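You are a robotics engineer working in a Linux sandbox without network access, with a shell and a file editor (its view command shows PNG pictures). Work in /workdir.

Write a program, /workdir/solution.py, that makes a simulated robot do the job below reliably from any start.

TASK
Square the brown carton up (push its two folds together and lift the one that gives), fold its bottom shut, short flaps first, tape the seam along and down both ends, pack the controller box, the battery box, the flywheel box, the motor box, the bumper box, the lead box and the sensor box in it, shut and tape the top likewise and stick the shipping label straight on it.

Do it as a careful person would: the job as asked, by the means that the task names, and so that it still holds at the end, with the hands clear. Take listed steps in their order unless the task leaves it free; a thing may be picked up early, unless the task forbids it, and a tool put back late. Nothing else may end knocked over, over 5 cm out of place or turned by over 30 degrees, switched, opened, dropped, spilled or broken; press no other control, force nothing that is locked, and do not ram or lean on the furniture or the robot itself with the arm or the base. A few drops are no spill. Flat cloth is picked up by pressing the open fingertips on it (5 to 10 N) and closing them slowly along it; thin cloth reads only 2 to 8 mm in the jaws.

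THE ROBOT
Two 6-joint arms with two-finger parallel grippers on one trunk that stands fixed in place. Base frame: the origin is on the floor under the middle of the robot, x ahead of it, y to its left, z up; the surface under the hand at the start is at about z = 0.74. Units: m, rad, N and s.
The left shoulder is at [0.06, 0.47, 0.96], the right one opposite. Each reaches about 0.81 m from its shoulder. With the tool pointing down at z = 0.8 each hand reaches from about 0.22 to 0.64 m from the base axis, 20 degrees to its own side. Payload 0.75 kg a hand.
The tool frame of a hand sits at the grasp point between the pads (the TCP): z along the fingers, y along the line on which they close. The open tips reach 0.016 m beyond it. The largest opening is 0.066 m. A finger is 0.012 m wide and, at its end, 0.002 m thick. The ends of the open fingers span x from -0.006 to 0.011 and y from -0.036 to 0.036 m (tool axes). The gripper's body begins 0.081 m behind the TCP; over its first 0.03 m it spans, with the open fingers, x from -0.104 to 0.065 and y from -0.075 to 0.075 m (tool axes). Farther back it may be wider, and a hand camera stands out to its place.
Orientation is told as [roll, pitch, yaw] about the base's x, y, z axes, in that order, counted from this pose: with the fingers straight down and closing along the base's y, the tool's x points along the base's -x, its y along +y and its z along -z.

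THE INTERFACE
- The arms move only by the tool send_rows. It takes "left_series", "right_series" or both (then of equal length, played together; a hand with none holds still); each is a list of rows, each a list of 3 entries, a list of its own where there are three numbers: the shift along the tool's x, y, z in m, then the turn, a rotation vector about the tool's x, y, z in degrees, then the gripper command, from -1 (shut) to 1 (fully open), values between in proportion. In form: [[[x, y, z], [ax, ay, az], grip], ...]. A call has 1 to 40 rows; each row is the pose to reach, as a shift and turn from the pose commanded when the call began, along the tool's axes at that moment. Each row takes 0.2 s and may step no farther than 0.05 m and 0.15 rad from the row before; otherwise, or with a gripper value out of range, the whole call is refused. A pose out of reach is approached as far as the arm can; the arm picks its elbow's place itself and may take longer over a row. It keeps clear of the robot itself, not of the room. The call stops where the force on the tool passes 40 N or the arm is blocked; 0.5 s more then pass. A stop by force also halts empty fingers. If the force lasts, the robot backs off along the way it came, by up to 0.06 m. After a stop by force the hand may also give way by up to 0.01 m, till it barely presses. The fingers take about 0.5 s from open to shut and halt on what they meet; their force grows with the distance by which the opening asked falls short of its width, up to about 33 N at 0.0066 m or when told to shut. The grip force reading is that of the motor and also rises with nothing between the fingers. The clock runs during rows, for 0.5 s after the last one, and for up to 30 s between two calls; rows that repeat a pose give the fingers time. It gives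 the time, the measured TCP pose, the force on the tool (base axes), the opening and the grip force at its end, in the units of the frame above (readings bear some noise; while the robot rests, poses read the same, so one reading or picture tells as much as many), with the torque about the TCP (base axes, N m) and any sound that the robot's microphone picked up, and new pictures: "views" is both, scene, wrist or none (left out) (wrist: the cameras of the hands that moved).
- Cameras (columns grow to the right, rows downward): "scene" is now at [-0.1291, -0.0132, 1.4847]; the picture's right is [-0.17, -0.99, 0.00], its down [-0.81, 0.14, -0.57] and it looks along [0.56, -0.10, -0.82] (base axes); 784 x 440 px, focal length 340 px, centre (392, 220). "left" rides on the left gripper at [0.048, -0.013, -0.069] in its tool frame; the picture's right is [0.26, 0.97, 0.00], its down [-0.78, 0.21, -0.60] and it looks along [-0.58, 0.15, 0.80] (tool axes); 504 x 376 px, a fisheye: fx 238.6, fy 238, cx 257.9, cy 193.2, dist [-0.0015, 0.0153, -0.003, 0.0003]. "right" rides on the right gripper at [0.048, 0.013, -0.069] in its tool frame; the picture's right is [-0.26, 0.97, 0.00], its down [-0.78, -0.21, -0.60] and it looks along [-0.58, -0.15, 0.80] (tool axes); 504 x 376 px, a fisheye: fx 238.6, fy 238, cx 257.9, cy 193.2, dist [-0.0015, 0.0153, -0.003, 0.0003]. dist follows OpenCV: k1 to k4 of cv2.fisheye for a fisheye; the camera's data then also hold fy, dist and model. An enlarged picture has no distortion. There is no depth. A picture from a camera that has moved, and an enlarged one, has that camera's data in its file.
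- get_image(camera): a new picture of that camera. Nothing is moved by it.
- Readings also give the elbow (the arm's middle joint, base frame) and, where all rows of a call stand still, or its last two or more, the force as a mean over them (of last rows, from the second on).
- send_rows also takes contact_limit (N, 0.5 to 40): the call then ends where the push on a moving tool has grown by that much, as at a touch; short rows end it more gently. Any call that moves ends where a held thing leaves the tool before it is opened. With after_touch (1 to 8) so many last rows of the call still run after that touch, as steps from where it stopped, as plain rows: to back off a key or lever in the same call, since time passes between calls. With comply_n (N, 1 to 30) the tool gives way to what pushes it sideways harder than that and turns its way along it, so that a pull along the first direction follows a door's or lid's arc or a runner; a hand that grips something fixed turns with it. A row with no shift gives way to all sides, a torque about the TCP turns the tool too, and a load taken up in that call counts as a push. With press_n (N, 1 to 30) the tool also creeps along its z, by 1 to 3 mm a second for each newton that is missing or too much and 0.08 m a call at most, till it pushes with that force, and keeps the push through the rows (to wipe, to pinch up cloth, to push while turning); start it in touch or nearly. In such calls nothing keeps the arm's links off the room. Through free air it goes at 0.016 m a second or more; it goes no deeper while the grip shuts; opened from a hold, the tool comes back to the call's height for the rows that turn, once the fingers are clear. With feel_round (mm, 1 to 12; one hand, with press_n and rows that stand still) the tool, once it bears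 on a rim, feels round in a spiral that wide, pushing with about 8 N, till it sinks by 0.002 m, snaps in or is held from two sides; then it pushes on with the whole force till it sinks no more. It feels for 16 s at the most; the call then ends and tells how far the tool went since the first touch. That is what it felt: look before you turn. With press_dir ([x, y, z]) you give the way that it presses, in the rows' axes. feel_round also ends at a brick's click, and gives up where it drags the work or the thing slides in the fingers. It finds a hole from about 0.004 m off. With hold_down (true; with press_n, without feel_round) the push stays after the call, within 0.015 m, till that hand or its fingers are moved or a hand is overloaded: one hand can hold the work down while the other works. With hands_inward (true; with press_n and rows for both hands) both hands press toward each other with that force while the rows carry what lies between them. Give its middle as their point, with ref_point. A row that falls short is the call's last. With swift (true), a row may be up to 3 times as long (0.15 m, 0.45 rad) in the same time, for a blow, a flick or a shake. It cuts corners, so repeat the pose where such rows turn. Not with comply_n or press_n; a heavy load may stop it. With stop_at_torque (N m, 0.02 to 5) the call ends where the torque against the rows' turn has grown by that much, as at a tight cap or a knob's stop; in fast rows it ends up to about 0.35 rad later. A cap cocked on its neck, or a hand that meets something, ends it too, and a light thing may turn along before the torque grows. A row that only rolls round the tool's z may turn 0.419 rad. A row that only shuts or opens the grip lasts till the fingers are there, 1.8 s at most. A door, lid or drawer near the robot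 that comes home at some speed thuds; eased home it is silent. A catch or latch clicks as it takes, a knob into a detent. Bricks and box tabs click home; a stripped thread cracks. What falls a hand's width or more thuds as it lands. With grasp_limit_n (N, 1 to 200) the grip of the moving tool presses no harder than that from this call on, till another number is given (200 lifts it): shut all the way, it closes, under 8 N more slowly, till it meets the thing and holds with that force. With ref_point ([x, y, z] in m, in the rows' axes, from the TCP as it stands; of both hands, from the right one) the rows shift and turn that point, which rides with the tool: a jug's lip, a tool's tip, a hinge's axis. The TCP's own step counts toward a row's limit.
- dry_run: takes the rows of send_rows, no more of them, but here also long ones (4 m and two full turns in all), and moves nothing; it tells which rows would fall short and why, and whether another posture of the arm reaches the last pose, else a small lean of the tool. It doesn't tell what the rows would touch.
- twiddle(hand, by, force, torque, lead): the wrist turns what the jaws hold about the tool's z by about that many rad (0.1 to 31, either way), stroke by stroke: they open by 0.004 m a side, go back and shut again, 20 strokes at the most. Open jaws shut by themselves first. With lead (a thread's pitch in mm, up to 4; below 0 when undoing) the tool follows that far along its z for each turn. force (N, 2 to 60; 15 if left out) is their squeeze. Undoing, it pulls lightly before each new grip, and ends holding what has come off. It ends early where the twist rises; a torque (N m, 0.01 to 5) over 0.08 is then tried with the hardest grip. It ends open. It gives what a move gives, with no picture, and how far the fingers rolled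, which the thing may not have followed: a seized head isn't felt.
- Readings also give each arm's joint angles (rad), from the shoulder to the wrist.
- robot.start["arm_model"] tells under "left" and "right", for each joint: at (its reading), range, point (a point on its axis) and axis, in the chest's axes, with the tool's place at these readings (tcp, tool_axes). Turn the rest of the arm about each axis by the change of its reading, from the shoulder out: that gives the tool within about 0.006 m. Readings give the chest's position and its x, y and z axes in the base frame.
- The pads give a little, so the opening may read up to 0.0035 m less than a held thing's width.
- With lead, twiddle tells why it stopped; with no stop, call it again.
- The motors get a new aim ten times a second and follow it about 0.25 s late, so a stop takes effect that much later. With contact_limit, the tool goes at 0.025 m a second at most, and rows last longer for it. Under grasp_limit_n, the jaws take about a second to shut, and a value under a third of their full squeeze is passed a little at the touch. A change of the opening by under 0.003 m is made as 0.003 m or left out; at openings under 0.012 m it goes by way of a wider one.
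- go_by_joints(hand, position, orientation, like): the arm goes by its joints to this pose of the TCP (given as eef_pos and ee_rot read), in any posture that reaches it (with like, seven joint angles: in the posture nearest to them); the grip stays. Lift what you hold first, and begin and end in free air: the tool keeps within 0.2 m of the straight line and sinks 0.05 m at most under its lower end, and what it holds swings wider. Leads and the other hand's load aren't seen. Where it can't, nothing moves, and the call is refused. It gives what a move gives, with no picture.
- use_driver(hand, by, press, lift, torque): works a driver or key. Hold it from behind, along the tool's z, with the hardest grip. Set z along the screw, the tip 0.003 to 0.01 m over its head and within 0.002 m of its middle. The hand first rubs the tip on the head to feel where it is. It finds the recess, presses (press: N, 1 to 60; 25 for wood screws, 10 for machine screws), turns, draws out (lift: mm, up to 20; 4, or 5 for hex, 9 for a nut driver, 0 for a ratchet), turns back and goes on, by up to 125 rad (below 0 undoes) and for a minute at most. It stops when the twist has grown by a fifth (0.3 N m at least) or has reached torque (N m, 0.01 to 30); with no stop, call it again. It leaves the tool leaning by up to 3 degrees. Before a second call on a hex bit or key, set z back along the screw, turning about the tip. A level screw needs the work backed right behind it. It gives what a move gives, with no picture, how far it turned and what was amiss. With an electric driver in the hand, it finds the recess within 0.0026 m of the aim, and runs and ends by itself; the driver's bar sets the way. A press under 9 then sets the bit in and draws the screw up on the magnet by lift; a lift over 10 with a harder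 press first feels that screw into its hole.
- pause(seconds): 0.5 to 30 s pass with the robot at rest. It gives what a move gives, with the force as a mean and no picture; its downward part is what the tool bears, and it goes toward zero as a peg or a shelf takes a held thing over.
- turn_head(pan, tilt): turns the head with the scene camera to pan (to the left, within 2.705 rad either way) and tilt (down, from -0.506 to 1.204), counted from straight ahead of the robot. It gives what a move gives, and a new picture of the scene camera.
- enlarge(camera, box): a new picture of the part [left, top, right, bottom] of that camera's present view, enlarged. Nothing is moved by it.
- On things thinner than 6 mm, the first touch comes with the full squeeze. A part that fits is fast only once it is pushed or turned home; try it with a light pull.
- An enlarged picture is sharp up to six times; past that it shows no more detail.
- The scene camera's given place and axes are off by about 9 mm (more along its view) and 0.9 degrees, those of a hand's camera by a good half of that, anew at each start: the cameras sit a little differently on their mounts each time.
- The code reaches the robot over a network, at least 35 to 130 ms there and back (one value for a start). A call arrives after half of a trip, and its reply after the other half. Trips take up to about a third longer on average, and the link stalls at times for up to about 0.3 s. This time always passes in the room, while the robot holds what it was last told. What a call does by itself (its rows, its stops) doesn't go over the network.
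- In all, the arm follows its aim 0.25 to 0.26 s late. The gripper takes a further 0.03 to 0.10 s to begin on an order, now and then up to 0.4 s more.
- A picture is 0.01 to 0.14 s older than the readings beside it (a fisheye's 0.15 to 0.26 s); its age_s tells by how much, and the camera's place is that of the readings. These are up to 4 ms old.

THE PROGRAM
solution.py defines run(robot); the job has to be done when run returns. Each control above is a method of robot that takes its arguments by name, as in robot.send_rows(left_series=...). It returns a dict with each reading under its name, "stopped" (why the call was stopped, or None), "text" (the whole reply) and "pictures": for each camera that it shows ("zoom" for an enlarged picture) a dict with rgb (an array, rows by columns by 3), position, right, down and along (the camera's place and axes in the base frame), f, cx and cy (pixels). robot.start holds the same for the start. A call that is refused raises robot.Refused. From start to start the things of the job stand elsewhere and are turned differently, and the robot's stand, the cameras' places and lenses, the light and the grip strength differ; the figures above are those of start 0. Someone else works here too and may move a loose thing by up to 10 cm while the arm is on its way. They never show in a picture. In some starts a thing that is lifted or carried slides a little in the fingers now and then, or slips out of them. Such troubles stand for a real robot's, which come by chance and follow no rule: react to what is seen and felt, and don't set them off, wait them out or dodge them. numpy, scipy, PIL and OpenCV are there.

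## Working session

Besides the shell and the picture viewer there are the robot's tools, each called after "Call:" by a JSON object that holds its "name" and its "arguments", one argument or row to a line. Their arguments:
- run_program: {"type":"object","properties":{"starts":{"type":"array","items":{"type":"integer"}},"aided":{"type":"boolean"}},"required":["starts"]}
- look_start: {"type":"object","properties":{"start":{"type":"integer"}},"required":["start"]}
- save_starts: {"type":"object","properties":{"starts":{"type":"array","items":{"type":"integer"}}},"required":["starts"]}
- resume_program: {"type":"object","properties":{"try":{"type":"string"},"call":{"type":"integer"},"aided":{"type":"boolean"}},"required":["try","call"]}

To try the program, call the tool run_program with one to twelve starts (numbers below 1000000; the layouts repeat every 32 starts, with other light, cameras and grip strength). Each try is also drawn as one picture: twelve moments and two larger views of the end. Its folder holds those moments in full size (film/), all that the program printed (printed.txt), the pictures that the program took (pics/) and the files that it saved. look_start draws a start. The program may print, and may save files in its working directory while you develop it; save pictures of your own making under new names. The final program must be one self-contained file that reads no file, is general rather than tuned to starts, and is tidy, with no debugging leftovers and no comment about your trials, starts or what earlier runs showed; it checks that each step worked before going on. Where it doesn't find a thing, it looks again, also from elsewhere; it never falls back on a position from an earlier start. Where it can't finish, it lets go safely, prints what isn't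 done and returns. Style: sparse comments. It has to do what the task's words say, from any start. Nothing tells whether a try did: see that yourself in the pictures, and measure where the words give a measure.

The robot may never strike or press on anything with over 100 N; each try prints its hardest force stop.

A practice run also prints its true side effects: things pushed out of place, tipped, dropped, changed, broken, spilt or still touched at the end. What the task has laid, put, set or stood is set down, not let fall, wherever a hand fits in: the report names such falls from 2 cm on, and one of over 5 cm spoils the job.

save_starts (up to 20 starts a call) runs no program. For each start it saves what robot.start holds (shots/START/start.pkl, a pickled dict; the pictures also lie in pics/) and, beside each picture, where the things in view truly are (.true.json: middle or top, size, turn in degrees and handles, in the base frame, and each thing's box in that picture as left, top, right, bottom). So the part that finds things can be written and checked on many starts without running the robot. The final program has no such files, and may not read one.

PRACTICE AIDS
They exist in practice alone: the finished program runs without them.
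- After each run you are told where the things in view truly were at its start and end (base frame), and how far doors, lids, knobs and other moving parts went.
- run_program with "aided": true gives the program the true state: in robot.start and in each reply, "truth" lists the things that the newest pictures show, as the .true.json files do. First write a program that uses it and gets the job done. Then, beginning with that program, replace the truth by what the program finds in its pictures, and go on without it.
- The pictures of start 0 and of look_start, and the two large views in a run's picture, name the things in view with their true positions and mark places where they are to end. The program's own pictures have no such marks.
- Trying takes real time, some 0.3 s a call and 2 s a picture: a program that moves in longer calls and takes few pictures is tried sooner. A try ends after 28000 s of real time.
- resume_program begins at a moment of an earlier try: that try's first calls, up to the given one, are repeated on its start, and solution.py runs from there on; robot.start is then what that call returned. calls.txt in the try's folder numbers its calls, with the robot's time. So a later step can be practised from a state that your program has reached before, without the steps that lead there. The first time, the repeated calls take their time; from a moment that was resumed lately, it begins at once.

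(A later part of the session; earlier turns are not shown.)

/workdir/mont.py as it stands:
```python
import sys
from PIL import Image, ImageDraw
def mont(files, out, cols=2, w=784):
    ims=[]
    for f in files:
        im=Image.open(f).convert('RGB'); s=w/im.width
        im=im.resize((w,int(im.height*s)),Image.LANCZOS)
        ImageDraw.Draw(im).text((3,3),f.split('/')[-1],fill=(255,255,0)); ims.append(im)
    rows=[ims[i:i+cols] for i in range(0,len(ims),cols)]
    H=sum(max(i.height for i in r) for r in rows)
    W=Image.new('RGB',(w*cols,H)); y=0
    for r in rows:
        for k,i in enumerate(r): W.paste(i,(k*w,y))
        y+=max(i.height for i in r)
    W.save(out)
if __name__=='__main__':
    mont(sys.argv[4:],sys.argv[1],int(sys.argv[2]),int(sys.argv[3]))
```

```bash
cd /workdir; cat > src/core.py <<'E'
import numpy as np
import cv2
from scipy.ndimage import gaussian_filter, map_coordinates
from scipy.optimize import least_squares
from scipy.spatial.transform import Rotation

HANDS = ("left", "right")
SIDE = {"left": -1.0, "right": 1.0}
TABLE = 0.74
TIP = 0.016
DOWN = np.diag([-1.0, 1.0, -1.0])
EX, EY, EZ = np.eye(3)
LIMITS = np.array([[-3.054, 3.054], [-1.815, 1.2217], [0.035, 3.106],
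                   [-3.054, 3.054], [-1.832, 2.199], [-3.054, 3.054]])
rad = np.radians


class Failed(Exception):
    pass


def vec(*a):
    return np.array(a, float)


def norm(v):
    return float(np.linalg.norm(v))


def unit(v):
    return np.asarray(v, float) / norm(v)


def wrap(a, period=2 * np.pi):
    return (a + period / 2) % period - period / 2


def expm(v):
    return cv2.Rodrigues(np.array(v, float))[0]


def logm(R):
    return Rotation.from_matrix(R).as_rotvec()


def rot_y(a):
    c, s = np.cos(a), np.sin(a)
    return np.array([[c, 0, s], [0, 1, 0], [-s, 0, c]])


def rot_z(a):
    c, s = np.cos(a), np.sin(a)
    return np.array([[c, -s, 0], [s, c, 0], [0, 0, 1]])


def frame(z, x=None, y=None):
    """Axes with the given z and, as nearly as can be, the given x or y."""
    z = unit(z)
    x = np.cross(y, z) if x is None else np.asarray(x, float)
    x = unit(x - z * (x @ z))
    return np.column_stack([x, np.cross(z, x), z])


def blend(a, b, t):
    return a[0] + (b[0] - a[0]) * t, a[1] @ expm(logm(a[1].T @ b[1]) * t)


# ---------------------------------------------------------------- kinematics

def shoulder(h):
    return vec(0.06, -0.47 * SIDE[h], 0.96)


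def fk(h, q):
    """TCP, tool axes, elbow and wrist centre at the joint angles q."""
    s = SIDE[h]
    A = rot_z(s * q[0])
    elbow = shoulder(h) + A @ rot_y(q[1]) @ vec(0.06, 0, 0.3)
    B = A @ rot_y(q[1] + q[2])
    wrist = elbow + 0.3 * B[:, 2]
    R = B @ rot_z(s * q[3]) @ rot_y(q[4]) @ rot_z(s * q[5])
    return wrist + 0.1997 * R[:, 2], R, elbow, wrist


def ik(h, p, R):
    s = SIDE[h]
    d = p - 0.1997 * R[:, 2] - shoulder(h)
    upper, fore, crank = np.hypot(0.06, 0.3), 0.3, np.arctan(0.2)
    c = (d @ d - upper ** 2 - fore ** 2) / (2 * upper * fore)
    if abs(c) > 1:
        return []
    bend, heading = np.arccos(c), np.arctan2(d[1], d[0])
    lean = (np.arctan2(np.hypot(d[0], d[1]), d[2]) - crank
            - np.arctan2(fore * np.sin(bend), upper + fore * np.cos(bend)))
    M = (rot_z(heading) @ rot_y(lean + bend + crank)).T @ R
    a, b, g = np.arctan2(M[1, 2], M[0, 2]), np.arccos(np.clip(M[2, 2], -1, 1)), np.arctan2(M[2, 1], -M[2, 0])
    arm = (s * heading, lean, bend + crank)
    return [vec(*arm, s * a, b, s * g), vec(*arm, wrap(s * a + np.pi), -b, wrap(s * g + np.pi))]


def margin(q):
    return float(np.min(np.minimum(q - LIMITS[:, 0], LIMITS[:, 1] - q)))


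def jacobian(h, q):
    p, R, elbow, wrist = fk(h, q)
    s = SIDE[h]
    pitch = rot_z(s * q[0]) @ EY
    fore = unit(wrist - elbow)
    axes = [s * EZ, pitch, pitch, s * fore, expm(fore * s * q[3]) @ pitch, s * R[:, 2]]
    points = [shoulder(h), shoulder(h), elbow, wrist, wrist, wrist]
    return np.array([np.r_[np.cross(a, p - o), a] for a, o in zip(axes, points)]).T


def shoulder_load(h, q):
    p, R, elbow, wrist = fk(h, q)
    out = rot_z(SIDE[h] * q[0]) @ EX
    reach = [(x - shoulder(h)) @ out for x in (elbow, wrist, wrist + 0.08 * R[:, 2])]
    return 9.81 * (0.93 * reach[0] + 0.45 * reach[1] + 0.8 * reach[2])


class Arm:
    """One arm: its calibration, and the model of its friction that turns wanted angles into commands."""

    def __init__(self, name, q):
        self.name = name
        self.offset = np.zeros(6)
        self.base = np.zeros(3)
        self.mount = np.zeros(6)
        self.want = q.copy()
        self.sent = q.copy()
        self.way = np.zeros(6)
        self.trim = np.zeros(6)
        self.grip = 1.0

    def pose(self, q):
        p, R = fk(self.name, q + self.offset)[:2]
        return p + self.base, R

    def solutions(self, pose):
        return [q - self.offset for q in ik(self.name, pose[0] - self.base, pose[1])]

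    def solve(self, pose, near):
        found = self.solutions(pose)
        if not found:
            return None
        found = [near + wrap(q - near) for q in found]
        return min(found, key=lambda q: np.abs(q - near).sum())

    def command(self, q):
        self.way = np.clip(self.way + (q - self.want) / 0.004, -1, 1)
        self.want = q.copy()
        load = shoulder_load(self.name, q)
        friction = vec(0.0035, 0.004 + 0.002 * abs(load), 0.009, 0.007, 0.0045, 0.005)
        sag = vec(0, 0.0033 * load, 0.004, 0, 0.001, 0)
        return np.clip(q + friction * self.way - sag + self.trim, LIMITS[:, 0] + 0.004, LIMITS[:, 1] - 0.004)


class Rig:
    """Moves the arms in true (calibrated) coordinates."""

    def __init__(self, robot):
        self.robot = robot
        self.last = robot.start
        self.arm = {h: Arm(h, self.joints(h)) for h in HANDS}

    def joints(self, h):
        return np.array(self.last[h + "_joint angles"], float)[[0, 1, 3, 4, 5, 6]]

    def pose(self, h):
        return self.arm[h].pose(self.joints(h))

    def aim(self, h):
        return self.arm[h].pose(self.arm[h].want)

    def width(self, h):
        return self.last[h + "_grip_width"]

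    def force(self, h):
        return np.array(self.last[h + "_force"], float)

    def play(self, tracks, **options):
        """Sends rows; tracks gives for each hand a list of (joint angles, grip). False if the robot stopped."""
        rows = {h: [] for h in tracks}
        before = {h: self.arm[h].sent for h in tracks}
        for step in zip(*tracks.values()):
            after = {h: self.arm[h].command(q) for h, (q, _) in zip(tracks, step)}
            parts = max(self.steps(h, before[h], after[h], 0.045, 0.135, 1) for h in tracks)
            for h, (q, grip) in zip(tracks, step):
                rows[h] += [(before[h] + (after[h] - before[h]) * k / parts, grip) for k in range(1, parts + 1)]
            before = after
        for i in range(0, len(next(iter(rows.values()))), 40):
            series = {}
            for h in tracks:
                p0, R0 = fk(h, self.arm[h].sent)[:2]
                series[h + "_series"] = []
                for q, grip in rows[h][i:i + 40]:
                    p, R = fk(h, q)[:2]
                    series[h + "_series"].append([(R0.T @ (p - p0)).tolist(),
                                                  np.degrees(logm(R0.T @ R)).tolist(), float(grip)])
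                    self.arm[h].sent, self.arm[h].grip = q, grip
            self.last = self.robot.send_rows(**series, **options)
            if self.last["stopped"]:
                for h in tracks:
                    arm = self.arm[h]
                    arm.want, arm.way, arm.trim = self.joints(h), np.zeros(6), np.zeros(6)
                    arm.sent = arm.command(arm.want)
                return False
        return True

    @staticmethod
    def steps(h, qa, qb, shift, turn, samples=12):
        poses = [fk(h, qa + (qb - qa) * k / samples) for k in range(samples + 1)]
        worst = max(max(norm(a[0] - b[0]) / shift, norm(logm(a[1].T @ b[1])) / turn) for a, b in zip(poses, poses[1:]))
        return max(1, int(np.ceil(samples * worst)))

    def swing(self, shift=0.035, turn=0.11, **goals):
        """Straight in the joints to these angles."""
        n = max(self.steps(h, self.arm[h].want, q, shift, turn) for h, q in goals.items()) + 2
        ease = [t - np.sin(2 * np.pi * t) / (4 * np.pi) for t in np.arange(1, n + 1) / n]
        return self.play({h: [(self.arm[h].want + (q - self.arm[h].want) * t, self.arm[h].grip) for t in ease]
                          for h, q in goals.items()})

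    def move(self, left=None, right=None, shift=0.02, turn=0.08, **options):
        """Straight lines through poses (p, R) or (p, R, grip); lists of equal length run together."""
        paths = {h: w if isinstance(w, list) else [w] for h, w in zip(HANDS, (left, right)) if w is not None}
        at = {h: self.aim(h) for h in paths}
        state = {h: (self.arm[h].want, self.arm[h].grip) for h in paths}
        tracks = {h: [] for h in paths}
        for leg in zip(*paths.values()):
            n = max(max(norm(to[0] - at[h][0]) / shift, norm(logm(at[h][1].T @ to[1])) / turn) for h, to in zip(paths, leg))
            n = max(1, int(np.ceil(n)))
            for h, to in zip(paths, leg):
                q, grip = state[h]
                goal = to[2] if len(to) > 2 else grip
                for k in range(1, n + 1):
                    q = self.arm[h].solve(blend(at[h], to, k / n), q)
                    if q is None or margin(q) < 0:
                        raise Failed(f"the {h} hand cannot reach {np.round(to[0], 3)}")
                    tracks[h].append((q, grip + (goal - grip) * k / n))
                at[h], state[h] = to[:2], (q, goal)
        return self.play(tracks, **options)

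    def hold(self, rows=1, **grips):
        return self.play({h: [(self.arm[h].want, g)] * rows for h, g in grips.items()})

    def settle(self, *hands, within=0.0012, tries=4):
        """In free air: trims the command until the readings are where they should be."""
        for _ in range(tries):
            off = [h for h in hands if norm(self.pose(h)[0] - self.aim(h)[0]) > within
                   or norm(logm(self.pose(h)[1].T @ self.aim(h)[1])) > 0.012]
            if not off:
                return
            for h in off:
                arm = self.arm[h]
                error = arm.want - self.joints(h)
                back = (error * arm.way < 0) & (np.abs(error) > 0.002)
                arm.trim = np.clip(arm.trim + np.where(back, 0.0, error), -0.08, 0.08)
                arm.way = np.where(back, arm.way + np.sign(error) * 1.2, arm.way)
            self.hold(**{h: self.arm[h].grip for h in off})


# ---------------------------------------------------------------- cameras

def project(pic, P):
    d = np.asarray(P, float) - pic["position"]
    x, y, z = d @ pic["right"], d @ pic["down"], d @ pic["along"]
    if pic.get("model") == "fisheye":
        r = np.hypot(x, y) + 1e-12
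        t, k = np.arctan2(r, z), pic["dist"]
        t = t * (1 + k[0] * t ** 2 + k[1] * t ** 4 + k[2] * t ** 6 + k[3] * t ** 8)
        return np.stack([pic["cx"] + pic["f"] * t * x / r, pic["cy"] + pic["fy"] * t * y / r], -1)
    return np.stack([pic["cx"] + pic["f"] * x / z, pic["cy"] + pic["f"] * y / z], -1)
E
cat > src/dev.py <<'E'

# ---- dev helpers
import json, pickle
np.set_printoptions(precision=3, suppress=True, linewidth=170)
def log(*a):
    with open("log.txt", "a") as f: print(*a, file=f)
CAL0 = {"left": (rad([0.6,0.7,-0.6,-3.4,-0.9,-1.4]), vec(-0.009,-0.005,0)), "right": (rad([0.5,-0.1,0.2,-0.7,-0.7,-2.6]), vec(0,-0.001,0.002))}
def rig0(robot):
    g = Rig(robot)
    for h in HANDS: g.arm[h].offset, g.arm[h].base = CAL0[h]
    return g
def rep(g, tag, *hands):
    for h in hands or HANDS:
        p, R = g.pose(h); a = g.aim(h)
        log(f"{tag} t={g.last['t']:.0f} {h[0]} p{p} e{((p-a[0])*1000).round(0)} r{np.degrees(logm(R@a[1].T)).round(0)} F{g.force(h)} w{g.width(h)*1000:.1f}", g.last["stopped"] or "")
def tr(r, key="carton"):
    out = []
    for t in r.get("truth", []):
        if key in t["name"]:
            n = t["name"].replace("brown carton ", "").replace(" flap", "").replace("bottom", "b").replace("top", "t")
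            if "now" in t: out.append(f"{n}={t['now']:.0f}")
            elif "inside" not in n: out.append(f"{n}:{t.get('top', t.get('centre'))} y{t.get('yaw')} t{t.get('tilt')}")
    log("   T", "; ".join(sorted(out)))
def snap(g, P=(0.4, -0.05, 0.85), w=150, key="carton"):
    if not hasattr(g, "sc"): g.sc = g.robot.get_image(camera="scene")["pictures"]["scene"]
    u = project(g.sc, np.array(P)); hh = int(w * 0.56)
    x = int(np.clip(u[0], w, 784 - w)); y = int(np.clip(u[1], hh, 440 - hh))
    r = g.robot.enlarge(camera="scene", box=[x - w, y - hh, x + w, y + hh]); tr(r, key); return r
def goto(g, **poses):
    Q = {}
    for h, pose in poses.items():
        S = [q for q in g.arm[h].solutions(pose) if margin(q) > 0.01]
        if not S: raise Failed(f"no ik {h} {pose[0]} {g.arm[h].solutions(pose)}")
        Q[h] = min(S, key=lambda q: np.abs(q - g.arm[h].want).sum())
    return g.swing(**Q)
def tipat(p, R, *grip): return (p - TIP * R[:, 2], R, *grip)
def save(g, name):
    pickle.dump({h: g.arm[h].__dict__ for h in HANDS}, open(f"{name}.pkl", "wb"))
E
cat > mk.sh <<'E'
#!/bin/bash
cd /workdir; cat src/core.py src/dev.py "$@" > solution.py; python3 -c "import ast;ast.parse(open('solution.py').read())"
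E
cat > show.sh <<'E'
#!/bin/bash
# show.sh [cols w] : montage of the zooms of the last run + log
cd /workdir; R=${RUN:-$(ls -dt runs/* | head -1)}; echo $R; cat $R/log.txt 2>/dev/null | cut -c1-220 | tail -${N:-60}; python3 mont.py pics/m.png ${1:-3} ${2:-520} $(ls $R/pics/*.png | grep -v '/000_' | grep -v scene | tail -${M:-12})
E
chmod +x mk.sh show.sh
cat > exp/e5.py <<'E'
def run(robot):
    g = rig0(robot)
    g.last = robot.turn_head(pan=0, tilt=0.85)
    a = rad(-94.4); u = vec(np.cos(a), np.sin(a), 0); v = vec(-u[1], u[0], 0)
    o = vec(0.402, -0.029, TABLE) - 0.12 * u
    def tool(h, lean):
        # lean > 0: the hand leans outward
        z = -EZ * np.cos(lean) - SIDE[h] * u * np.sin(lean)
        return frame(z, x=-v)
    L = tool("left", rad(20)); Rr = tool("right", rad(20))
    g.hold(left=-1, right=-1)
    goto(g, left=tipat(o - 0.012 * u + 0.08 * EZ, L), right=tipat(o + 0.425 * u + 0.08 * EZ, Rr))
    g.settle(*HANDS); rep(g, "above")
    g.move(left=tipat(o - 0.012 * u + 0.008 * EZ, L), right=tipat(o + 0.425 * u + 0.008 * EZ, Rr), shift=0.01); rep(g, "down")
    g.settle(*HANDS); rep(g, "down")
    g.move(left=tipat(o - 0.010 * u - 0.002 * EZ, L), right=tipat(o + 0.422 * u + 0.001 * EZ, Rr), shift=0.003); rep(g, "table")
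    snap(g)
    g.move(left=tipat(o - 0.002 * u - 0.002 * EZ, L), right=tipat(o + 0.405 * u + 0.001 * EZ, Rr), shift=0.003); rep(g, "push")
    snap(g)
    def fold(al): return o + u * (0.24 + 0.17 * np.cos(al)) + EZ * (0.17 * np.sin(al))
    for als in ([6, 10], [15, 20, 25, 30], [40, 50, 60], [70, 80, 90], [100, 110]):
        Lw = []; Rw = []
        for al in als:
            Rr = tool("right", rad(np.interp(al, [0, 30, 110], [20, 20, -10])))
            face = unit(-Rr[:, 2] * np.cos(rad(22)) - np.cross(v, Rr[:, 2]) * np.sin(rad(22)) * np.sign(np.cross(v, Rr[:, 2]) @ u))
            Rw.append(tipat(fold(rad(al)) - 0.005 * u - face * np.interp(al, [0, 30, 60], [0.006, 0.012, 0.025]), Rr))
            L = tool("left", rad(np.interp(al, [0, 60, 110], [20, 20, 45])))
            z = np.interp(al, [0, 60, 90], [-0.002, 0.002, 0.025])
            Lw.append(tipat(o + u * (-0.002 + max(z, 0) * min(0, 1 / np.tan(rad(al)))) + z * EZ, L))
        g.move(left=Lw, right=Rw, shift=0.006); rep(g, f"a{al}"); snap(g)
    p, R = g.aim("right")
    g.move(right=[(p + 0.06 * u + 0.02 * EZ, R), (p + 0.16 * u + 0.03 * EZ, R)], shift=0.008); rep(g, "off"); snap(g)
    robot.pause(seconds=10); snap(g)
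E
./mk.sh exp/e5.py
```

```text
(no output)
```

Call:
{"name": "run_program", "arguments": {
  "starts": [0],
  "aided": true
}}

```text
start 0: the program ran to its end; ended at 47 s after 31 calls; force stops 0; side effects: sp motor is still touched; picture: runs/007_start0/film.png
truly, at the start (base frame, m): controller box middle [0.504, 0.351, 0.752], turned -90.0 degrees; brown carton inside top [0.357, -0.026, 0.828], turned -94.0 degrees; battery box middle [0.346, 0.275, 0.756], turned 169.0 degrees; flywheel box middle [0.573, -0.086, 0.75], turned 89.0 degrees; motor box middle [0.469, 0.225, 0.759], turned -131.0 degrees; bumper box middle [0.613, 0.326, 0.754], turned -10.0 degrees; lead box middle [0.589, -0.2, 0.753], turned 131.0 degrees; sensor box middle [0.63, 0.07, 0.751], turned 156.0 degrees; shipping label middle [0.682, -0.331, 0.815], turned -88.0 degrees; brown carton front bottom flap middle [0.308, -0.022, 0.742], turned to 0.0 degrees (shut 90.0, open 0.0); brown carton back bottom flap middle [0.295, -0.191, 0.752], turned to 0.0 degrees (shut 90.0, open 0.0); brown carton left bottom flap middle [0.315, 0.013, 0.749], turned to 0.0 degrees (shut 90.0, open 0.0); brown carton back wall middle [0.388, -0.199, 0.752], turned to 178.0 degrees (shut 90.0, open 0.0); brown carton left wall middle [0.404, 0.006, 0.749], turned to 2.0 degrees (shut 90.0, open 0.0); brown carton left top flap middle [0.494, -0.001, 0.749], turned to 0.0 degrees (shut 90.0, open 0.0); brown carton front top flap middle [0.495, -0.037, 0.742], turned to 0.0 degrees (shut 90.0, open 0.0)
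truly, at the end (base frame, m): brown carton middle [0.402, -0.066, 0.742], turned -94.0 degrees; controller box middle [0.504, 0.351, 0.752], turned -90.0 degrees; brown carton inside top [0.357, -0.063, 0.828], turned -94.0 degrees; battery box middle [0.346, 0.275, 0.756], turned 169.0 degrees; motor box middle [0.468, 0.224, 0.76], turned -131.0 degrees; bumper box middle [0.613, 0.326, 0.754], turned -10.0 degrees; sensor box middle [0.63, 0.07, 0.751], turned 156.0 degrees; shipping label middle [0.682, -0.331, 0.815], turned -88.0 degrees; brown carton left wall middle [0.407, 0.011, 0.817], turned to 58.4 degrees (shut 90.0, open 0.0); brown carton back wall middle [0.396, -0.155, 0.89], turned to 121.6 degrees (shut 90.0, open 0.0); brown carton right wall middle [0.391, -0.232, 0.815], turned to 58.4 degrees (shut 90.0, open 0.0); brown carton left top flap middle [0.496, 0.005, 0.818], turned to -1.0 degrees (shut 90.0, open 0.0); brown carton left bottom flap middle [0.317, 0.017, 0.817], turned to -0.4 degrees (shut 90.0, open 0.0); brown carton back top flap middle [0.489, -0.161, 0.89], turned to 0.0 degrees (shut 90.0, open 0.0); brown carton back bottom flap middle [0.302, -0.149, 0.89], turned to -0.0 degrees (shut 90.0, open 0.0); brown carton right bottom flap middle [0.301, -0.225, 0.815], turned to 1.2 degrees (shut 90.0, open 0.0)
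truly, parts that move: brown carton front bottom flap turns from 90 (shut) to 0 (open) degrees: 0 at the start, 0 to 0 on the way, 0 at the end; brown carton back bottom flap turns from 90 (shut) to 0 (open) degrees: 0 at the start, 0 to 0 on the way, -0 at the end; brown carton left bottom flap turns from 90 (shut) to 0 (open) degrees: 0 at the start, -0.4 to 0 on the way, -0.4 at the end; brown carton back wall turns from 90 (shut) to 0 (open) degrees: 178 at the start, 51.7 to 178 on the way, 121.6 at the end; brown carton left wall turns from 90 (shut) to 0 (open) degrees: 2 at the start, 2 to 128.3 on the way, 58.4 at the end; brown carton left top flap turns from 90 (shut) to 0 (open) degrees: 0 at the start, -1 to 0 on the way, -1 at the end; brown carton front top flap turns from 90 (shut) to 0 (open) degrees: 0 at the start, 0 to 0 on the way, 0 at the end; brown carton back top flap turns from 90 (shut) to 0 (open) degrees: 0 at the start, 0 to 0 on the way, 0 at the end
```

```bash
cd /workdir; ./show.sh
```

```text
runs/007_start0
above t=9 l p[0.412 0.109 0.834] e[-0.  1. -2.] r[ 0.  0. -0.] F[-1.4  0.1 -1.1] w0.0 
above t=9 r p[ 0.38  -0.338  0.837] e[2. 0. 2.] r[-0. -0.  0.] F[-2.5 -0.2  0.3] w0.0 
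down t=11 l p[0.411 0.107 0.764] e[-1. -1.  1.] r[0. 0. 0.] F[0.1 0.2 1. ] w0.0 
down t=11 r p[ 0.376 -0.336  0.761] e[-2.  2. -2.] r[ 0.  1. -0.] F[-0.2 -0.1  0.8] w0.0 
down t=14 l p[0.413 0.108 0.761] e[ 1.  0. -2.] r[ 0. -0.  0.] F[ 0.8 -0.5 -1. ] w0.0 
down t=14 r p[ 0.376 -0.339  0.762] e[-2. -0. -1.] r[-0.  1. -0.] F[ 1.   0.3 -2.6] w0.0 
table t=16 l p[0.415 0.103 0.758] e[ 3. -3.  5.] r[-1. -0.  0.] F[-2.7  2.2  0.8] w0.0 
table t=16 r p[ 0.381 -0.334  0.762] e[3. 1. 6.] r[ 0. -1. -0.] F[-2.3 -1.6  1.4] w0.0 
   T back wall=178; brown carton:[0.402, -0.029, 0.742] y-94.0 t0; left b=0; left t=0; left wall=2; right b=-0
push t=17 l p[0.417 0.099 0.756] e[5. 1. 3.] r[ 0. -1. -0.] F[-3.1  8.8  2.4] w0.0 
push t=17 r p[ 0.386 -0.321  0.763] e[ 7. -3.  7.] r[ 0. -1. -1.] F[-2.9 -7.4  3.1] w0.0 
   T back wall=178; brown carton:[0.403, -0.025, 0.742] y-94.0 t0; left b=0; left t=0; left wall=2; right b=-0
a10 t=19 l p[0.417 0.1   0.755] e[5. 2. 1.] r[ 0. -1. -0.] F[-1.   5.5  0.3] w0.0 
a10 t=19 r p[ 0.385 -0.32   0.781] e[ 5. -4.  4.] r[-0. -1. -0.] F[-0.4 -5.3 -3.4] w0.0 
   T back wall=178; brown carton:[0.402, -0.025, 0.747] y-95.0 t3; front t=0; left b=0; left t=0; left wall=2; right b=-0
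a30 t=22 l p[0.42  0.105 0.755] e[ 8.  7. -0.] r[ 1. -1. -0.] F[ 1.  10.4  1.4] w0.0 
a30 t=22 r p[ 0.388 -0.309  0.832] e[  7. -13.   4.] r[-1. -1. -0.] F[ -0.1 -12.   -0.9] w0.0 
   T back wall=178; brown carton:[0.405, -0.019, 0.762] y-95.0 t10; front t=0; left b=0; left t=0; left wall=2; right b=-0
a60 t=26 l p[0.424 0.11  0.757] e[12. 11. -0.] r[ 1. -1.  0.] F[ 3.5  9.7 -3. ] w0.0 
a60 t=26 r p[ 0.397 -0.248  0.892] e[ 11. -12.  13.] r[-0. -2. -1.] F[ -2.4 -12.7   8.8] w0.0 
   T back wall=128; brown carton:[0.41, -0.017, 0.743] y-94.0 t1; left b=-0; left t=-1; left wall=52; right b=1; right wall=52
a90 t=29 l p[0.42  0.111 0.775] e[ 8.  9. -3.] r[ 0. -0.  1.] F[ 3.5  7.4 -2.4] w0.0 
a90 t=29 r p[ 0.405 -0.16   0.93 ] e[12. -7. 27.] r[ 1. -4. -1.] F[-6.6 -9.4 16.6] w0.0 
   T back wall=91; brown carton:[0.408, -0.019, 0.754] y-93.0 t6; left b=-0; left t=-1; left wall=89; right b=1; right wall=89
a110 t=32 l p[0.417 0.115 0.777] e[5. 2. 1.] r[ 0. -0.  1.] F[ 1.2  2.7 -0.4] w0.0 
a110 t=32 r p[ 0.406 -0.098  0.912] e[ 9. -2. 18.] r[ 1. -3. -1.] F[-3.4 -4.4  5.5] w0.0 
   T back wall=52; brown carton:[0.404, -0.059, 0.763] y-93.0 t10; left b=-0; left t=-1; left wall=128; right t=-0; right wall=128
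off t=37 l p[0.416 0.114 0.777] e[3. 1. 1.] r[ 0. -0.  0.] F[1.2 0.7 5.3] w0.0 
off t=37 r p[ 0.39  -0.26   0.932] e[ 6. -4.  7.] r[-0. -2. -1.] F[4.1 2.6 0.9] w0.0 
   T back t=0; back wall=121; brown carton:[0.402, -0.066, 0.742] y-94.0 t0; left b=-0; left t=-1; left wall=59; right wall=59
   T back t=0; back wall=122; brown carton:[0.402, -0.066, 0.742] y-94.0 t0; left b=-0; left t=-1; left wall=58; right wall=58
```

View /workdir/pics/m.png

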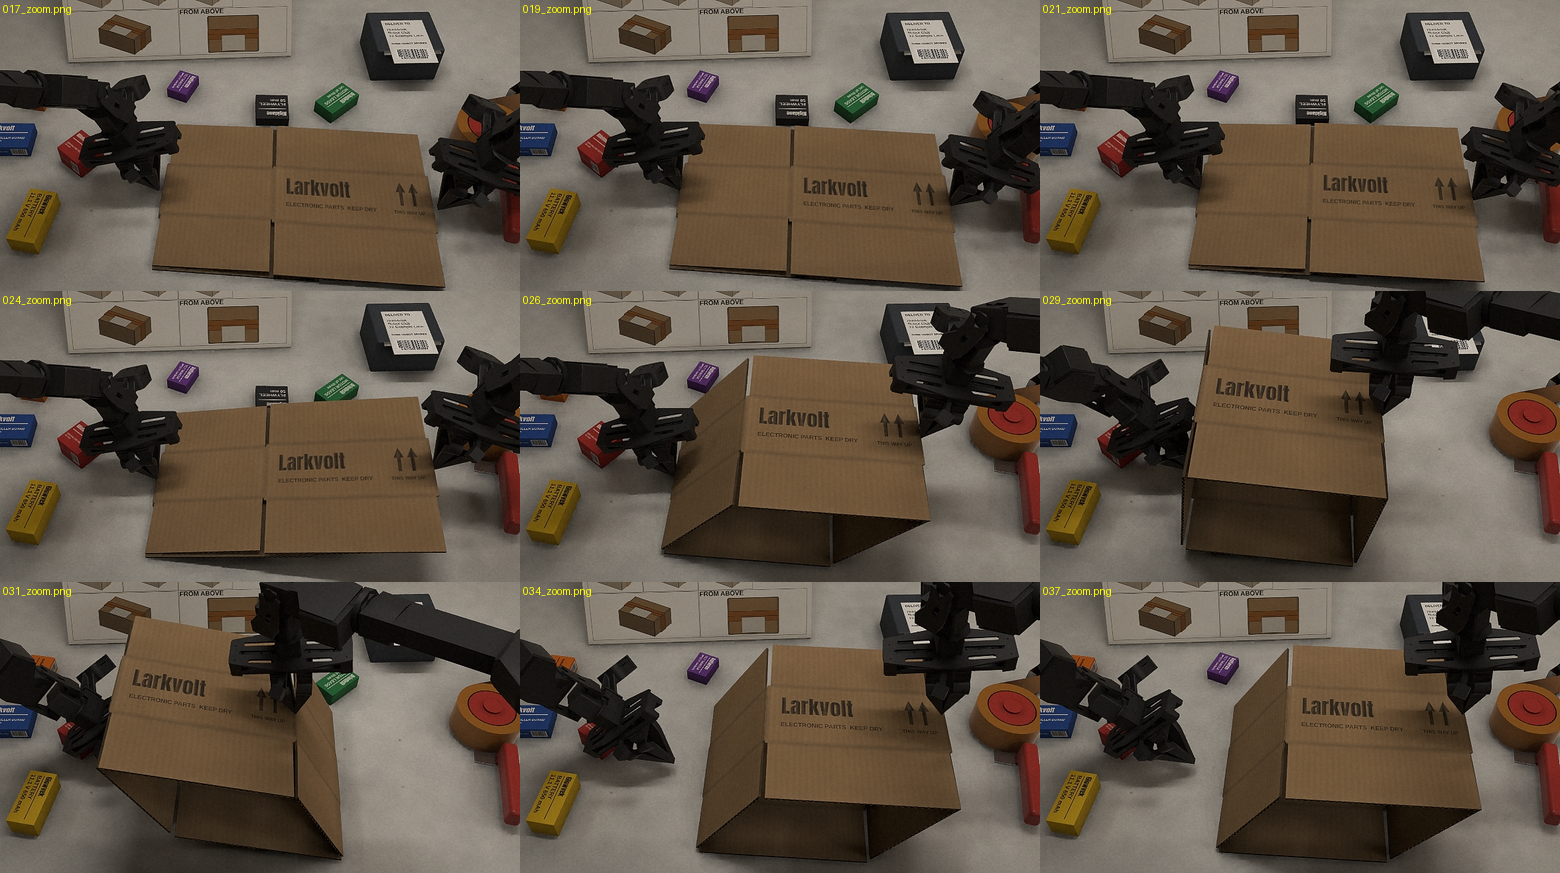

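```bash
cd /workdir
cat > exp/e6.py <<'E'
def run(robot):
    g = rig0(robot)
    g.last = robot.turn_head(pan=0, tilt=0.85)
    a = rad(-94.4); u = vec(np.cos(a), np.sin(a), 0); v = vec(-u[1], u[0], 0)
    o = vec(0.402, -0.029, TABLE) - 0.12 * u
    def tool(h, lean):
        z = -EZ * np.cos(lean) - SIDE[h] * u * np.sin(lean)
        return frame(z, x=-v)
    def outer(p, R):  # outer finger's tip at p
        return tipat(p + 0.033 * R[:, 1], R)
    L = tool("left", rad(15)); Rr = tool("right", rad(25))
    g.hold(left=-1)
    goto(g, left=tipat(o - 0.012 * u + 0.08 * EZ, L), right=outer(o + 0.425 * u + 0.08 * EZ, Rr))
    g.move(left=tipat(o - 0.012 * u + 0.008 * EZ, L), right=outer(o + 0.425 * u + 0.008 * EZ, Rr), shift=0.01)
    g.settle(*HANDS); rep(g, "down")
    g.move(left=tipat(o - 0.010 * u - 0.003 * EZ, L), right=outer(o + 0.422 * u - 0.002 * EZ, Rr), shift=0.003); rep(g, "table")
    g.move(left=tipat(o + 0.002 * u - 0.003 * EZ, L), right=outer(o + 0.395 * u - 0.002 * EZ, Rr), shift=0.003); rep(g, "push")
    snap(g)
    def catch(al, sq=0.0, shift=0.0):
        C = o + u * (0.24 + shift + 0.17 * np.cos(al)) + EZ * (0.17 * np.sin(al))
        lean = rad(np.interp(np.degrees(al), [0, 30, 90, 180], [25, 40, 45, 0]))
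        R = tool("right", lean)
        # upper tip on the back wall, lower tip on the right wall
        dz = 0.066 * np.sin(lean); du = 0.066 * np.cos(lean)
        s = dz / max(np.sin(al), 0.05) if al < rad(175) else 0.033
        low = C - s * (u * np.cos(al) + EZ * np.sin(al))
        if al < rad(50):
            low0 = C - R[:, 1] * 0 + R[:, 2] * np.interp(np.degrees(al), [0, 50], [0.006, 0.04])
            t = np.clip((np.degrees(al) - 30) / 20, 0, 1); low = low0 * (1 - t) + low * t
        return outer(low + sq * unit(o - C), R)
    for als in ([6, 10], [15, 20, 25, 30], [40, 50, 60], [70, 80, 90]):
        Lw = []; Rw = []
        for al in als:
            Rw.append(catch(rad(al), np.interp(al, [0, 30, 60], [0.015, 0.008, 0.0])))
            L = tool("left", rad(np.interp(al, [0, 60, 90], [15, 15, 25])))
            Lw.append(tipat(o + u * 0.002 - 0.003 * EZ, L))
        g.move(left=Lw, right=Rw, shift=0.006); rep(g, f"a{al}"); snap(g)
    g.move(right=[catch(rad(a), 0.004) for a in (95, 100)], left=[tipat(o + 0.002 * u - 0.003 * EZ, tool("left", rad(a))) for a in (30, 33)], shift=0.006); rep(g, "a100")
    sh = lambda al: -0.17 * np.cos(rad(al)) - 0.03
    g.move(right=[catch(rad(a), 0.004, sh(a)) for a in (105, 110, 120, 130)], shift=0.006); rep(g, "a130"); snap(g)
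    g.move(left=tipat(o - 0.07 * u + 0.1 * EZ, tool("left", rad(30))))
    for top, wait in ((150, 0), (150, 20), (165, 0), (174, 0)):
        g.move(right=[catch(rad(a), 0.002, sh(a)) for a in np.linspace(130, top, 4)], shift=0.008); rep(g, f"top{top}", "right")
        if wait: g.last = robot.pause(seconds=wait)
        snap(g)
        g.move(right=[catch(rad(a), 0.0, sh(a)) for a in np.linspace(top, 105, 6)], shift=0.008); rep(g, "back", "right"); tr(g.last)
        g.move(right=[catch(rad(a), 0.0, sh(105)) for a in (95, 85, 75)], shift=0.008); rep(g, "back", "right"); snap(g)
        g.move(right=[catch(rad(a), 0.004, sh(max(a, 105))) for a in (85, 95, 105, 115, 130)], shift=0.008); rep(g, "again", "right"); tr(g.last)
E
./mk.sh exp/e6.py
```

```text
(no output)
```

Call:
{"name": "run_program", "arguments": {
  "starts": [0],
  "aided": true
}}

```text
start 0: the program ran to its end; ended at 106 s after 49 calls; force stops 3, the hardest at 40 N; side effects: none; picture: runs/008_start0/film.png
truly, at the start (base frame, m): controller box middle [0.504, 0.351, 0.752], turned -90.0 degrees; brown carton inside top [0.357, -0.026, 0.828], turned -94.0 degrees; battery box middle [0.346, 0.275, 0.756], turned 169.0 degrees; flywheel box middle [0.573, -0.086, 0.75], turned 89.0 degrees; motor box middle [0.469, 0.225, 0.759], turned -131.0 degrees; bumper box middle [0.613, 0.326, 0.754], turned -10.0 degrees; lead box middle [0.589, -0.2, 0.753], turned 131.0 degrees; sensor box middle [0.63, 0.07, 0.751], turned 156.0 degrees; shipping label middle [0.682, -0.331, 0.815], turned -88.0 degrees; brown carton front bottom flap middle [0.308, -0.022, 0.742], turned to 0.0 degrees (shut 90.0, open 0.0); brown carton back bottom flap middle [0.295, -0.191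, 0.752], turned to 0.0 degrees (shut 90.0, open 0.0); brown carton left bottom flap middle [0.315, 0.013, 0.749], turned to 0.0 degrees (shut 90.0, open 0.0); brown carton back wall middle [0.388, -0.199, 0.752], turned to 178.0 degrees (shut 90.0, open 0.0); brown carton left wall middle [0.404, 0.006, 0.749], turned to 2.0 degrees (shut 90.0, open 0.0); brown carton left top flap middle [0.494, -0.001, 0.749], turned to 0.0 degrees (shut 90.0, open 0.0); brown carton front top flap middle [0.495, -0.037, 0.742], turned to 0.0 degrees (shut 90.0, open 0.0)
truly, at the end (base frame, m): brown carton middle [0.41, 0.116, 0.742], turned -97.0 degrees; controller box middle [0.504, 0.351, 0.752], turned -90.0 degrees; brown carton inside top [0.365, 0.121, 0.828], turned -97.0 degrees; battery box middle [0.346, 0.275, 0.756], turned 169.0 degrees; flywheel box middle [0.573, -0.086, 0.75], turned 89.0 degrees; motor box middle [0.471, 0.263, 0.759], turned -118.0 degrees; bumper box middle [0.613, 0.326, 0.754], turned -10.0 degrees; lead box middle [0.589, -0.2, 0.753], turned 131.0 degrees; sensor box middle [0.63, 0.07, 0.751], turned 156.0 degrees; shipping label middle [0.682, -0.331, 0.815], turned -88.0 degrees; brown carton left wall middle [0.414, 0.151, 0.749], turned to 2.0 degrees (shut 90.0, open 0.0); brown carton back wall middle [0.39, -0.053, 0.752], turned to 178.0 degrees (shut 90.0, open 0.0); brown carton left top flap middle [0.503, 0.141, 0.749], turned to 0.1 degrees (shut 90.0, open 0.0); brown carton left bottom flap middle [0.324, 0.161, 0.749], turned to 0.1 degrees (shut 90.0, open 0.0); brown carton back top flap middle [0.483, -0.063, 0.752], turned to 0.1 degrees (shut 90.0, open 0.0); brown carton front top flap middle [0.503, 0.105,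 0.742], turned to -0.0 degrees (shut 90.0, open 0.0)
truly, parts that move: brown carton front bottom flap turns from 90 (shut) to 0 (open) degrees: 0 at the start, 0 to 0.3 on the way, 0.3 at the end; brown carton back bottom flap turns from 90 (shut) to 0 (open) degrees: 0 at the start, 0 to 0.1 on the way, 0.1 at the end; brown carton left bottom flap turns from 90 (shut) to 0 (open) degrees: 0 at the start, 0 to 0.1 on the way, 0.1 at the end; brown carton back wall turns from 90 (shut) to 0 (open) degrees: 178 at the start, 147.6 to 178 on the way, 178 at the end; brown carton left wall turns from 90 (shut) to 0 (open) degrees: 2 at the start, 2 to 32.4 on the way, 2 at the end; brown carton left top flap turns from 90 (shut) to 0 (open) degrees: 0 at the start, 0 to 0.1 on the way, 0.1 at the end; brown carton front top flap turns from 90 (shut) to 0 (open) degrees: 0 at the start, 0 to 0 on the way, -0 at the end; brown carton back top flap turns from 90 (shut) to 0 (open) degrees: 0 at the start, 0 to 0.1 on the way, 0.1 at the end
```

```bash
cd /workdir; M=16 ./show.sh 4 390
```

```text
runs/008_start0
down t=11 l p[0.411 0.107 0.761] e[-1.  0. -2.] r[0. 0. 0.] F[ 1.5 -0.1 -1.4] w0.0 
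down t=11 r p[ 0.38  -0.31   0.775] e[-0.  0. -1.] r[ 0.  0. -0.] F[ 2.   0.6 -1.3] w66.0 
table t=12 l p[0.412 0.103 0.754] e[-0. -2.  2.] r[-0.  0.  0.] F[-4.3  3.7  4.1] w0.0 
table t=12 r p[ 0.382 -0.308  0.771] e[ 2. -1.  5.] r[ 0.  0. -0.] F[-11.9 -11.6  20.1] w66.0 
push t=14 l p[0.415 0.098 0.755] e[3. 5. 2.] r[ 1. -0.  0.] F[-6.3 11.7  8.4] w0.0 
push t=14 r p[ 0.39  -0.291  0.771] e[  8. -11.   5.] r[-0. -1. -1.] F[-10.2 -18.8  15.8] w66.0 
   T back t=0; back wall=178; brown carton:[0.402, -0.027, 0.742] y-94.0 t0; left b=0; left t=0; left wall=2; right b=-0
a10 t=16 l p[0.415 0.097 0.756] e[4. 4. 3.] r[ 1. -0.  0.] F[-6.8 12.8  8.8] w0.0 
a10 t=16 r p[ 0.386 -0.288  0.784] e[  3. -12.  -4.] r[-1. -0. -0.] F[  1.7 -12.9  -2.5] w66.0 
   T back t=0; back wall=178; brown carton:[0.401, -0.026, 0.746] y-95.0 t2; left b=0; left t=0; left wall=2; right b=-0
a30 t=19 l p[0.415 0.096 0.755] e[4. 3. 2.] r[ 0. -0. -0.] F[-2.9  7.1  5.9] w0.0 
a30 t=19 r p[ 0.384 -0.259  0.835] e[-1. -3. -2.] r[-0.  1.  0.] F[ 0.6 -1.7 -2.1] w66.0 
   T back b=0; back t=0; back wall=178; brown carton:[0.401, -0.026, 0.767] y-95.0 t12; left t=0; left wall=2; right b=-0
a60 t=23 l p[0.415 0.096 0.755] e[4. 3. 2.] r[ 0. -0.  0.] F[-3.7 10.4  8.9] w0.0 
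a60 t=23 r p[ 0.399 -0.209  0.881] e[ 10. -14.   4.] r[-1. -2. -1.] F[ -3.  -19.1   5.6] w66.0 
   T back b=0; back t=0; back wall=178; brown carton:[0.405, -0.021, 0.788] y-94.0 t23; left t=0; left wall=2; right b=-0
a90 t=25 l p[0.419 0.107 0.754] e[0. 0. 0.] r[0. 0. 0.] F[-2.4  1.6  0.5] w0.0 stopped in row 10 (right hand): the force on the tool passed its limit at 40 N (the readings are from after the stop); the commanded pose is 
a90 t=25 r p[ 0.423 -0.19   0.906] e[0. 0. 0.] r[0. 0. 0.] F[1.2 1.3 0. ] w66.0 stopped in row 10 (right hand): the force on the tool passed its limit at 40 N (the readings are from after the stop); the commanded pose is
   T back b=0; back t=0; back wall=178; brown carton:[0.413, -0.008, 0.795] y-91.0 t26; left t=0; left wall=2; right b=-0
a100 t=28 l p[0.42  0.109 0.754] e[0. 0. 0.] r[0. 0. 0.] F[-2.8 -0.1  4.5] w0.0 stopped in row 9 (right hand): the force on the tool passed its limit at 40 N (the readings are from after the stop); the commanded pose is 
a100 t=28 r p[ 0.436 -0.188  0.909] e[0. 0. 0.] r[0. 0. 0.] F[ 1.9 -0.5 -0.7] w66.0 stopped in row 9 (right hand): the force on the tool passed its limit at 40 N (the readings are from after the stop); the commanded pose
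a130 t=31 l p[0.422 0.116 0.754] e[ 2.  7. -1.] r[1. 1. 0.] F[-3.1  3.4  2.5] w0.0 stopped in row 15 (right hand): the force on the tool passed its limit at 40 N (the readings are from after the stop); the commanded pose
a130 t=31 r p[ 0.441 -0.167  0.905] e[0. 0. 0.] r[0. 0. 0.] F[ 1.7 -2.   1.4] w66.0 stopped in row 15 (right hand): the force on the tool passed its limit at 40 N (the readings are from after the stop); the commanded pos
   T back b=0; back t=0; back wall=148; brown carton:[0.42, -0.009, 0.775] y-89.0 t16; left t=0; left wall=32; right b=-0
top150 t=37 r p[ 0.4   -0.101  0.864] e[ 5. 18. 33.] r[ 5. -2. -0.] F[-5.  -7.8 17.3] w66.4 
   T back t=0; back wall=178; left b=0; left t=0; left wall=2; right b=-0; right wall=2
back t=40 r p[ 0.394 -0.114  0.892] e[-2. -1. -5.] r[-0.  0.  0.] F[ 3.7  1.7 -1.2] w66.0 
   T back t=0; back wall=169; left b=0; left t=0; left wall=11; right b=-0; right wall=11
back t=42 r p[ 0.386 -0.182  0.889] e[-4. -0. -4.] r[-0.  0.  0.] F[ 3.7  1.5 -1.9] w66.0 
   T back wall=177; brown carton:[0.409, 0.117, 0.742] y-96.0 t0; front b=0; front t=-0; left b=0; left t=0; left wall=3
again t=46 r p[ 0.394 -0.115  0.867] e[-1.  0. -2.] r[ 0.  0. -0.] F[-3.2 -2.1  0.2] w66.0 
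   T back t=0; back wall=177; brown carton:[0.409, 0.117, 0.742] y-96.0 t0; front t=-0; left b=0; left t=0; left wall=3
top150 t=48 r p[ 0.393 -0.118  0.829] e[-2.  1. -2.] r[-0.  0. -0.] F[-2.7 -2.2  1.4] w66.0 
   T back b=0; back t=0; back wall=177; brown carton:[0.409, 0.117, 0.742] y-96.0 t0; left t=0; left wall=3; right b=0
back t=72 r p[ 0.392 -0.113  0.893] e[-3.  0. -4.] r[-0.  1. -0.] F[ 3.   2.5 -0.6] w66.0 
   T back wall=177; brown carton:[0.409, 0.117, 0.742] y-96.0 t0; front b=0; front t=-0; left b=0; left t=0; left wall=3
back t=74 r p[ 0.387 -0.182  0.888] e[-3. -0. -5.] r[-0.  1.  0.] F[ 2.3  1.6 -0.1] w66.0 
   T back wall=177; brown carton:[0.409, 0.117, 0.742] y-96.0 t0; front b=0; front t=-0; left b=0; left t=0; left wall=3
again t=78 r p[ 0.394 -0.115  0.866] e[-2.  0. -2.] r[ 0.  0. -0.] F[-2.5 -1.4  0.7] w66.0 
   T back t=0; back wall=177; brown carton:[0.409, 0.117, 0.742] y-96.0 t0; front t=-0; left b=0; left t=0; left wall=3
top165 t=81 r p[ 0.394 -0.116  0.794] e[-2.  2. -1.] r[ 0.  0. -0.] F[-2.8 -3.7  0.2] w66.0 
   T back b=0; back t=0; back wall=177; brown carton:[0.409, 0.117, 0.742] y-96.0 t0; left t=0; left wall=3; right b=0
back t=85 r p[ 0.393 -0.113  0.893] e[-3.  0. -4.] r[-0.  0. -0.] F[ 3.5  2.1 -1.1] w66.0 
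   T back wall=177; brown carton:[0.409, 0.117, 0.742] y-96.0 t0; front b=0; front t=-0; left b=0; left t=0; left wall=3
back t=88 r p[ 0.387 -0.182  0.888] e[-3. -0. -5.] r[0. 0. 0.] F[ 2.6  1.2 -1.5] w66.0 
   T back wall=177; brown carton:[0.409, 0.117, 0.742] y-96.0 t0; front b=0; front t=-0; left b=0; left t=0; left wall=3
again t=91 r p[ 0.394 -0.115  0.868] e[-2.  0. -1.] r[ 0.  0. -0.] F[-1.9 -2.3 -0.2] w66.0 
   T back t=0; back wall=177; brown carton:[0.409, 0.117, 0.742] y-96.0 t0; front t=-0; left b=0; left t=0; left wall=3
top174 t=95 r p[ 0.394 -0.115  0.772] e[-2.  2. -0.] r[ 0.  0. -0.] F[-2.8 -2.2  0.9] w66.0 
   T back b=0; back t=0; back wall=178; brown carton:[0.409, 0.117, 0.743] y-96.0 t1; left b=0; left t=0; left wall=2
back t=99 r p[ 0.392 -0.113  0.892] e[-3.  0. -5.] r[-0.  1. -0.] F[ 1.6  2.6 -0.4] w66.0 
   T back wall=178; brown carton:[0.41, 0.116, 0.742] y-97.0 t0; front b=0; front t=-0; left b=0; left t=0; left wall=2
back t=102 r p[ 0.386 -0.182  0.888] e[-5. -0. -5.] r[-0.  1.  0.] F[ 3.   1.6 -2.1] w66.0 
   T back wall=178; brown carton:[0.41, 0.116, 0.742] y-97.0 t0; front b=0; front t=-0; left b=0; left t=0; left wall=2
again t=106 r p[ 0.393 -0.115  0.867] e[-2.  1. -2.] r[ 0.  0. -0.] F[-3.  -2.2  0.5] w66.0 
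   T back t=0; back wall=178; brown carton:[0.41, 0.116, 0.742] y-97.0 t0; front t=-0; left b=0; left t=0; left wall=2
```

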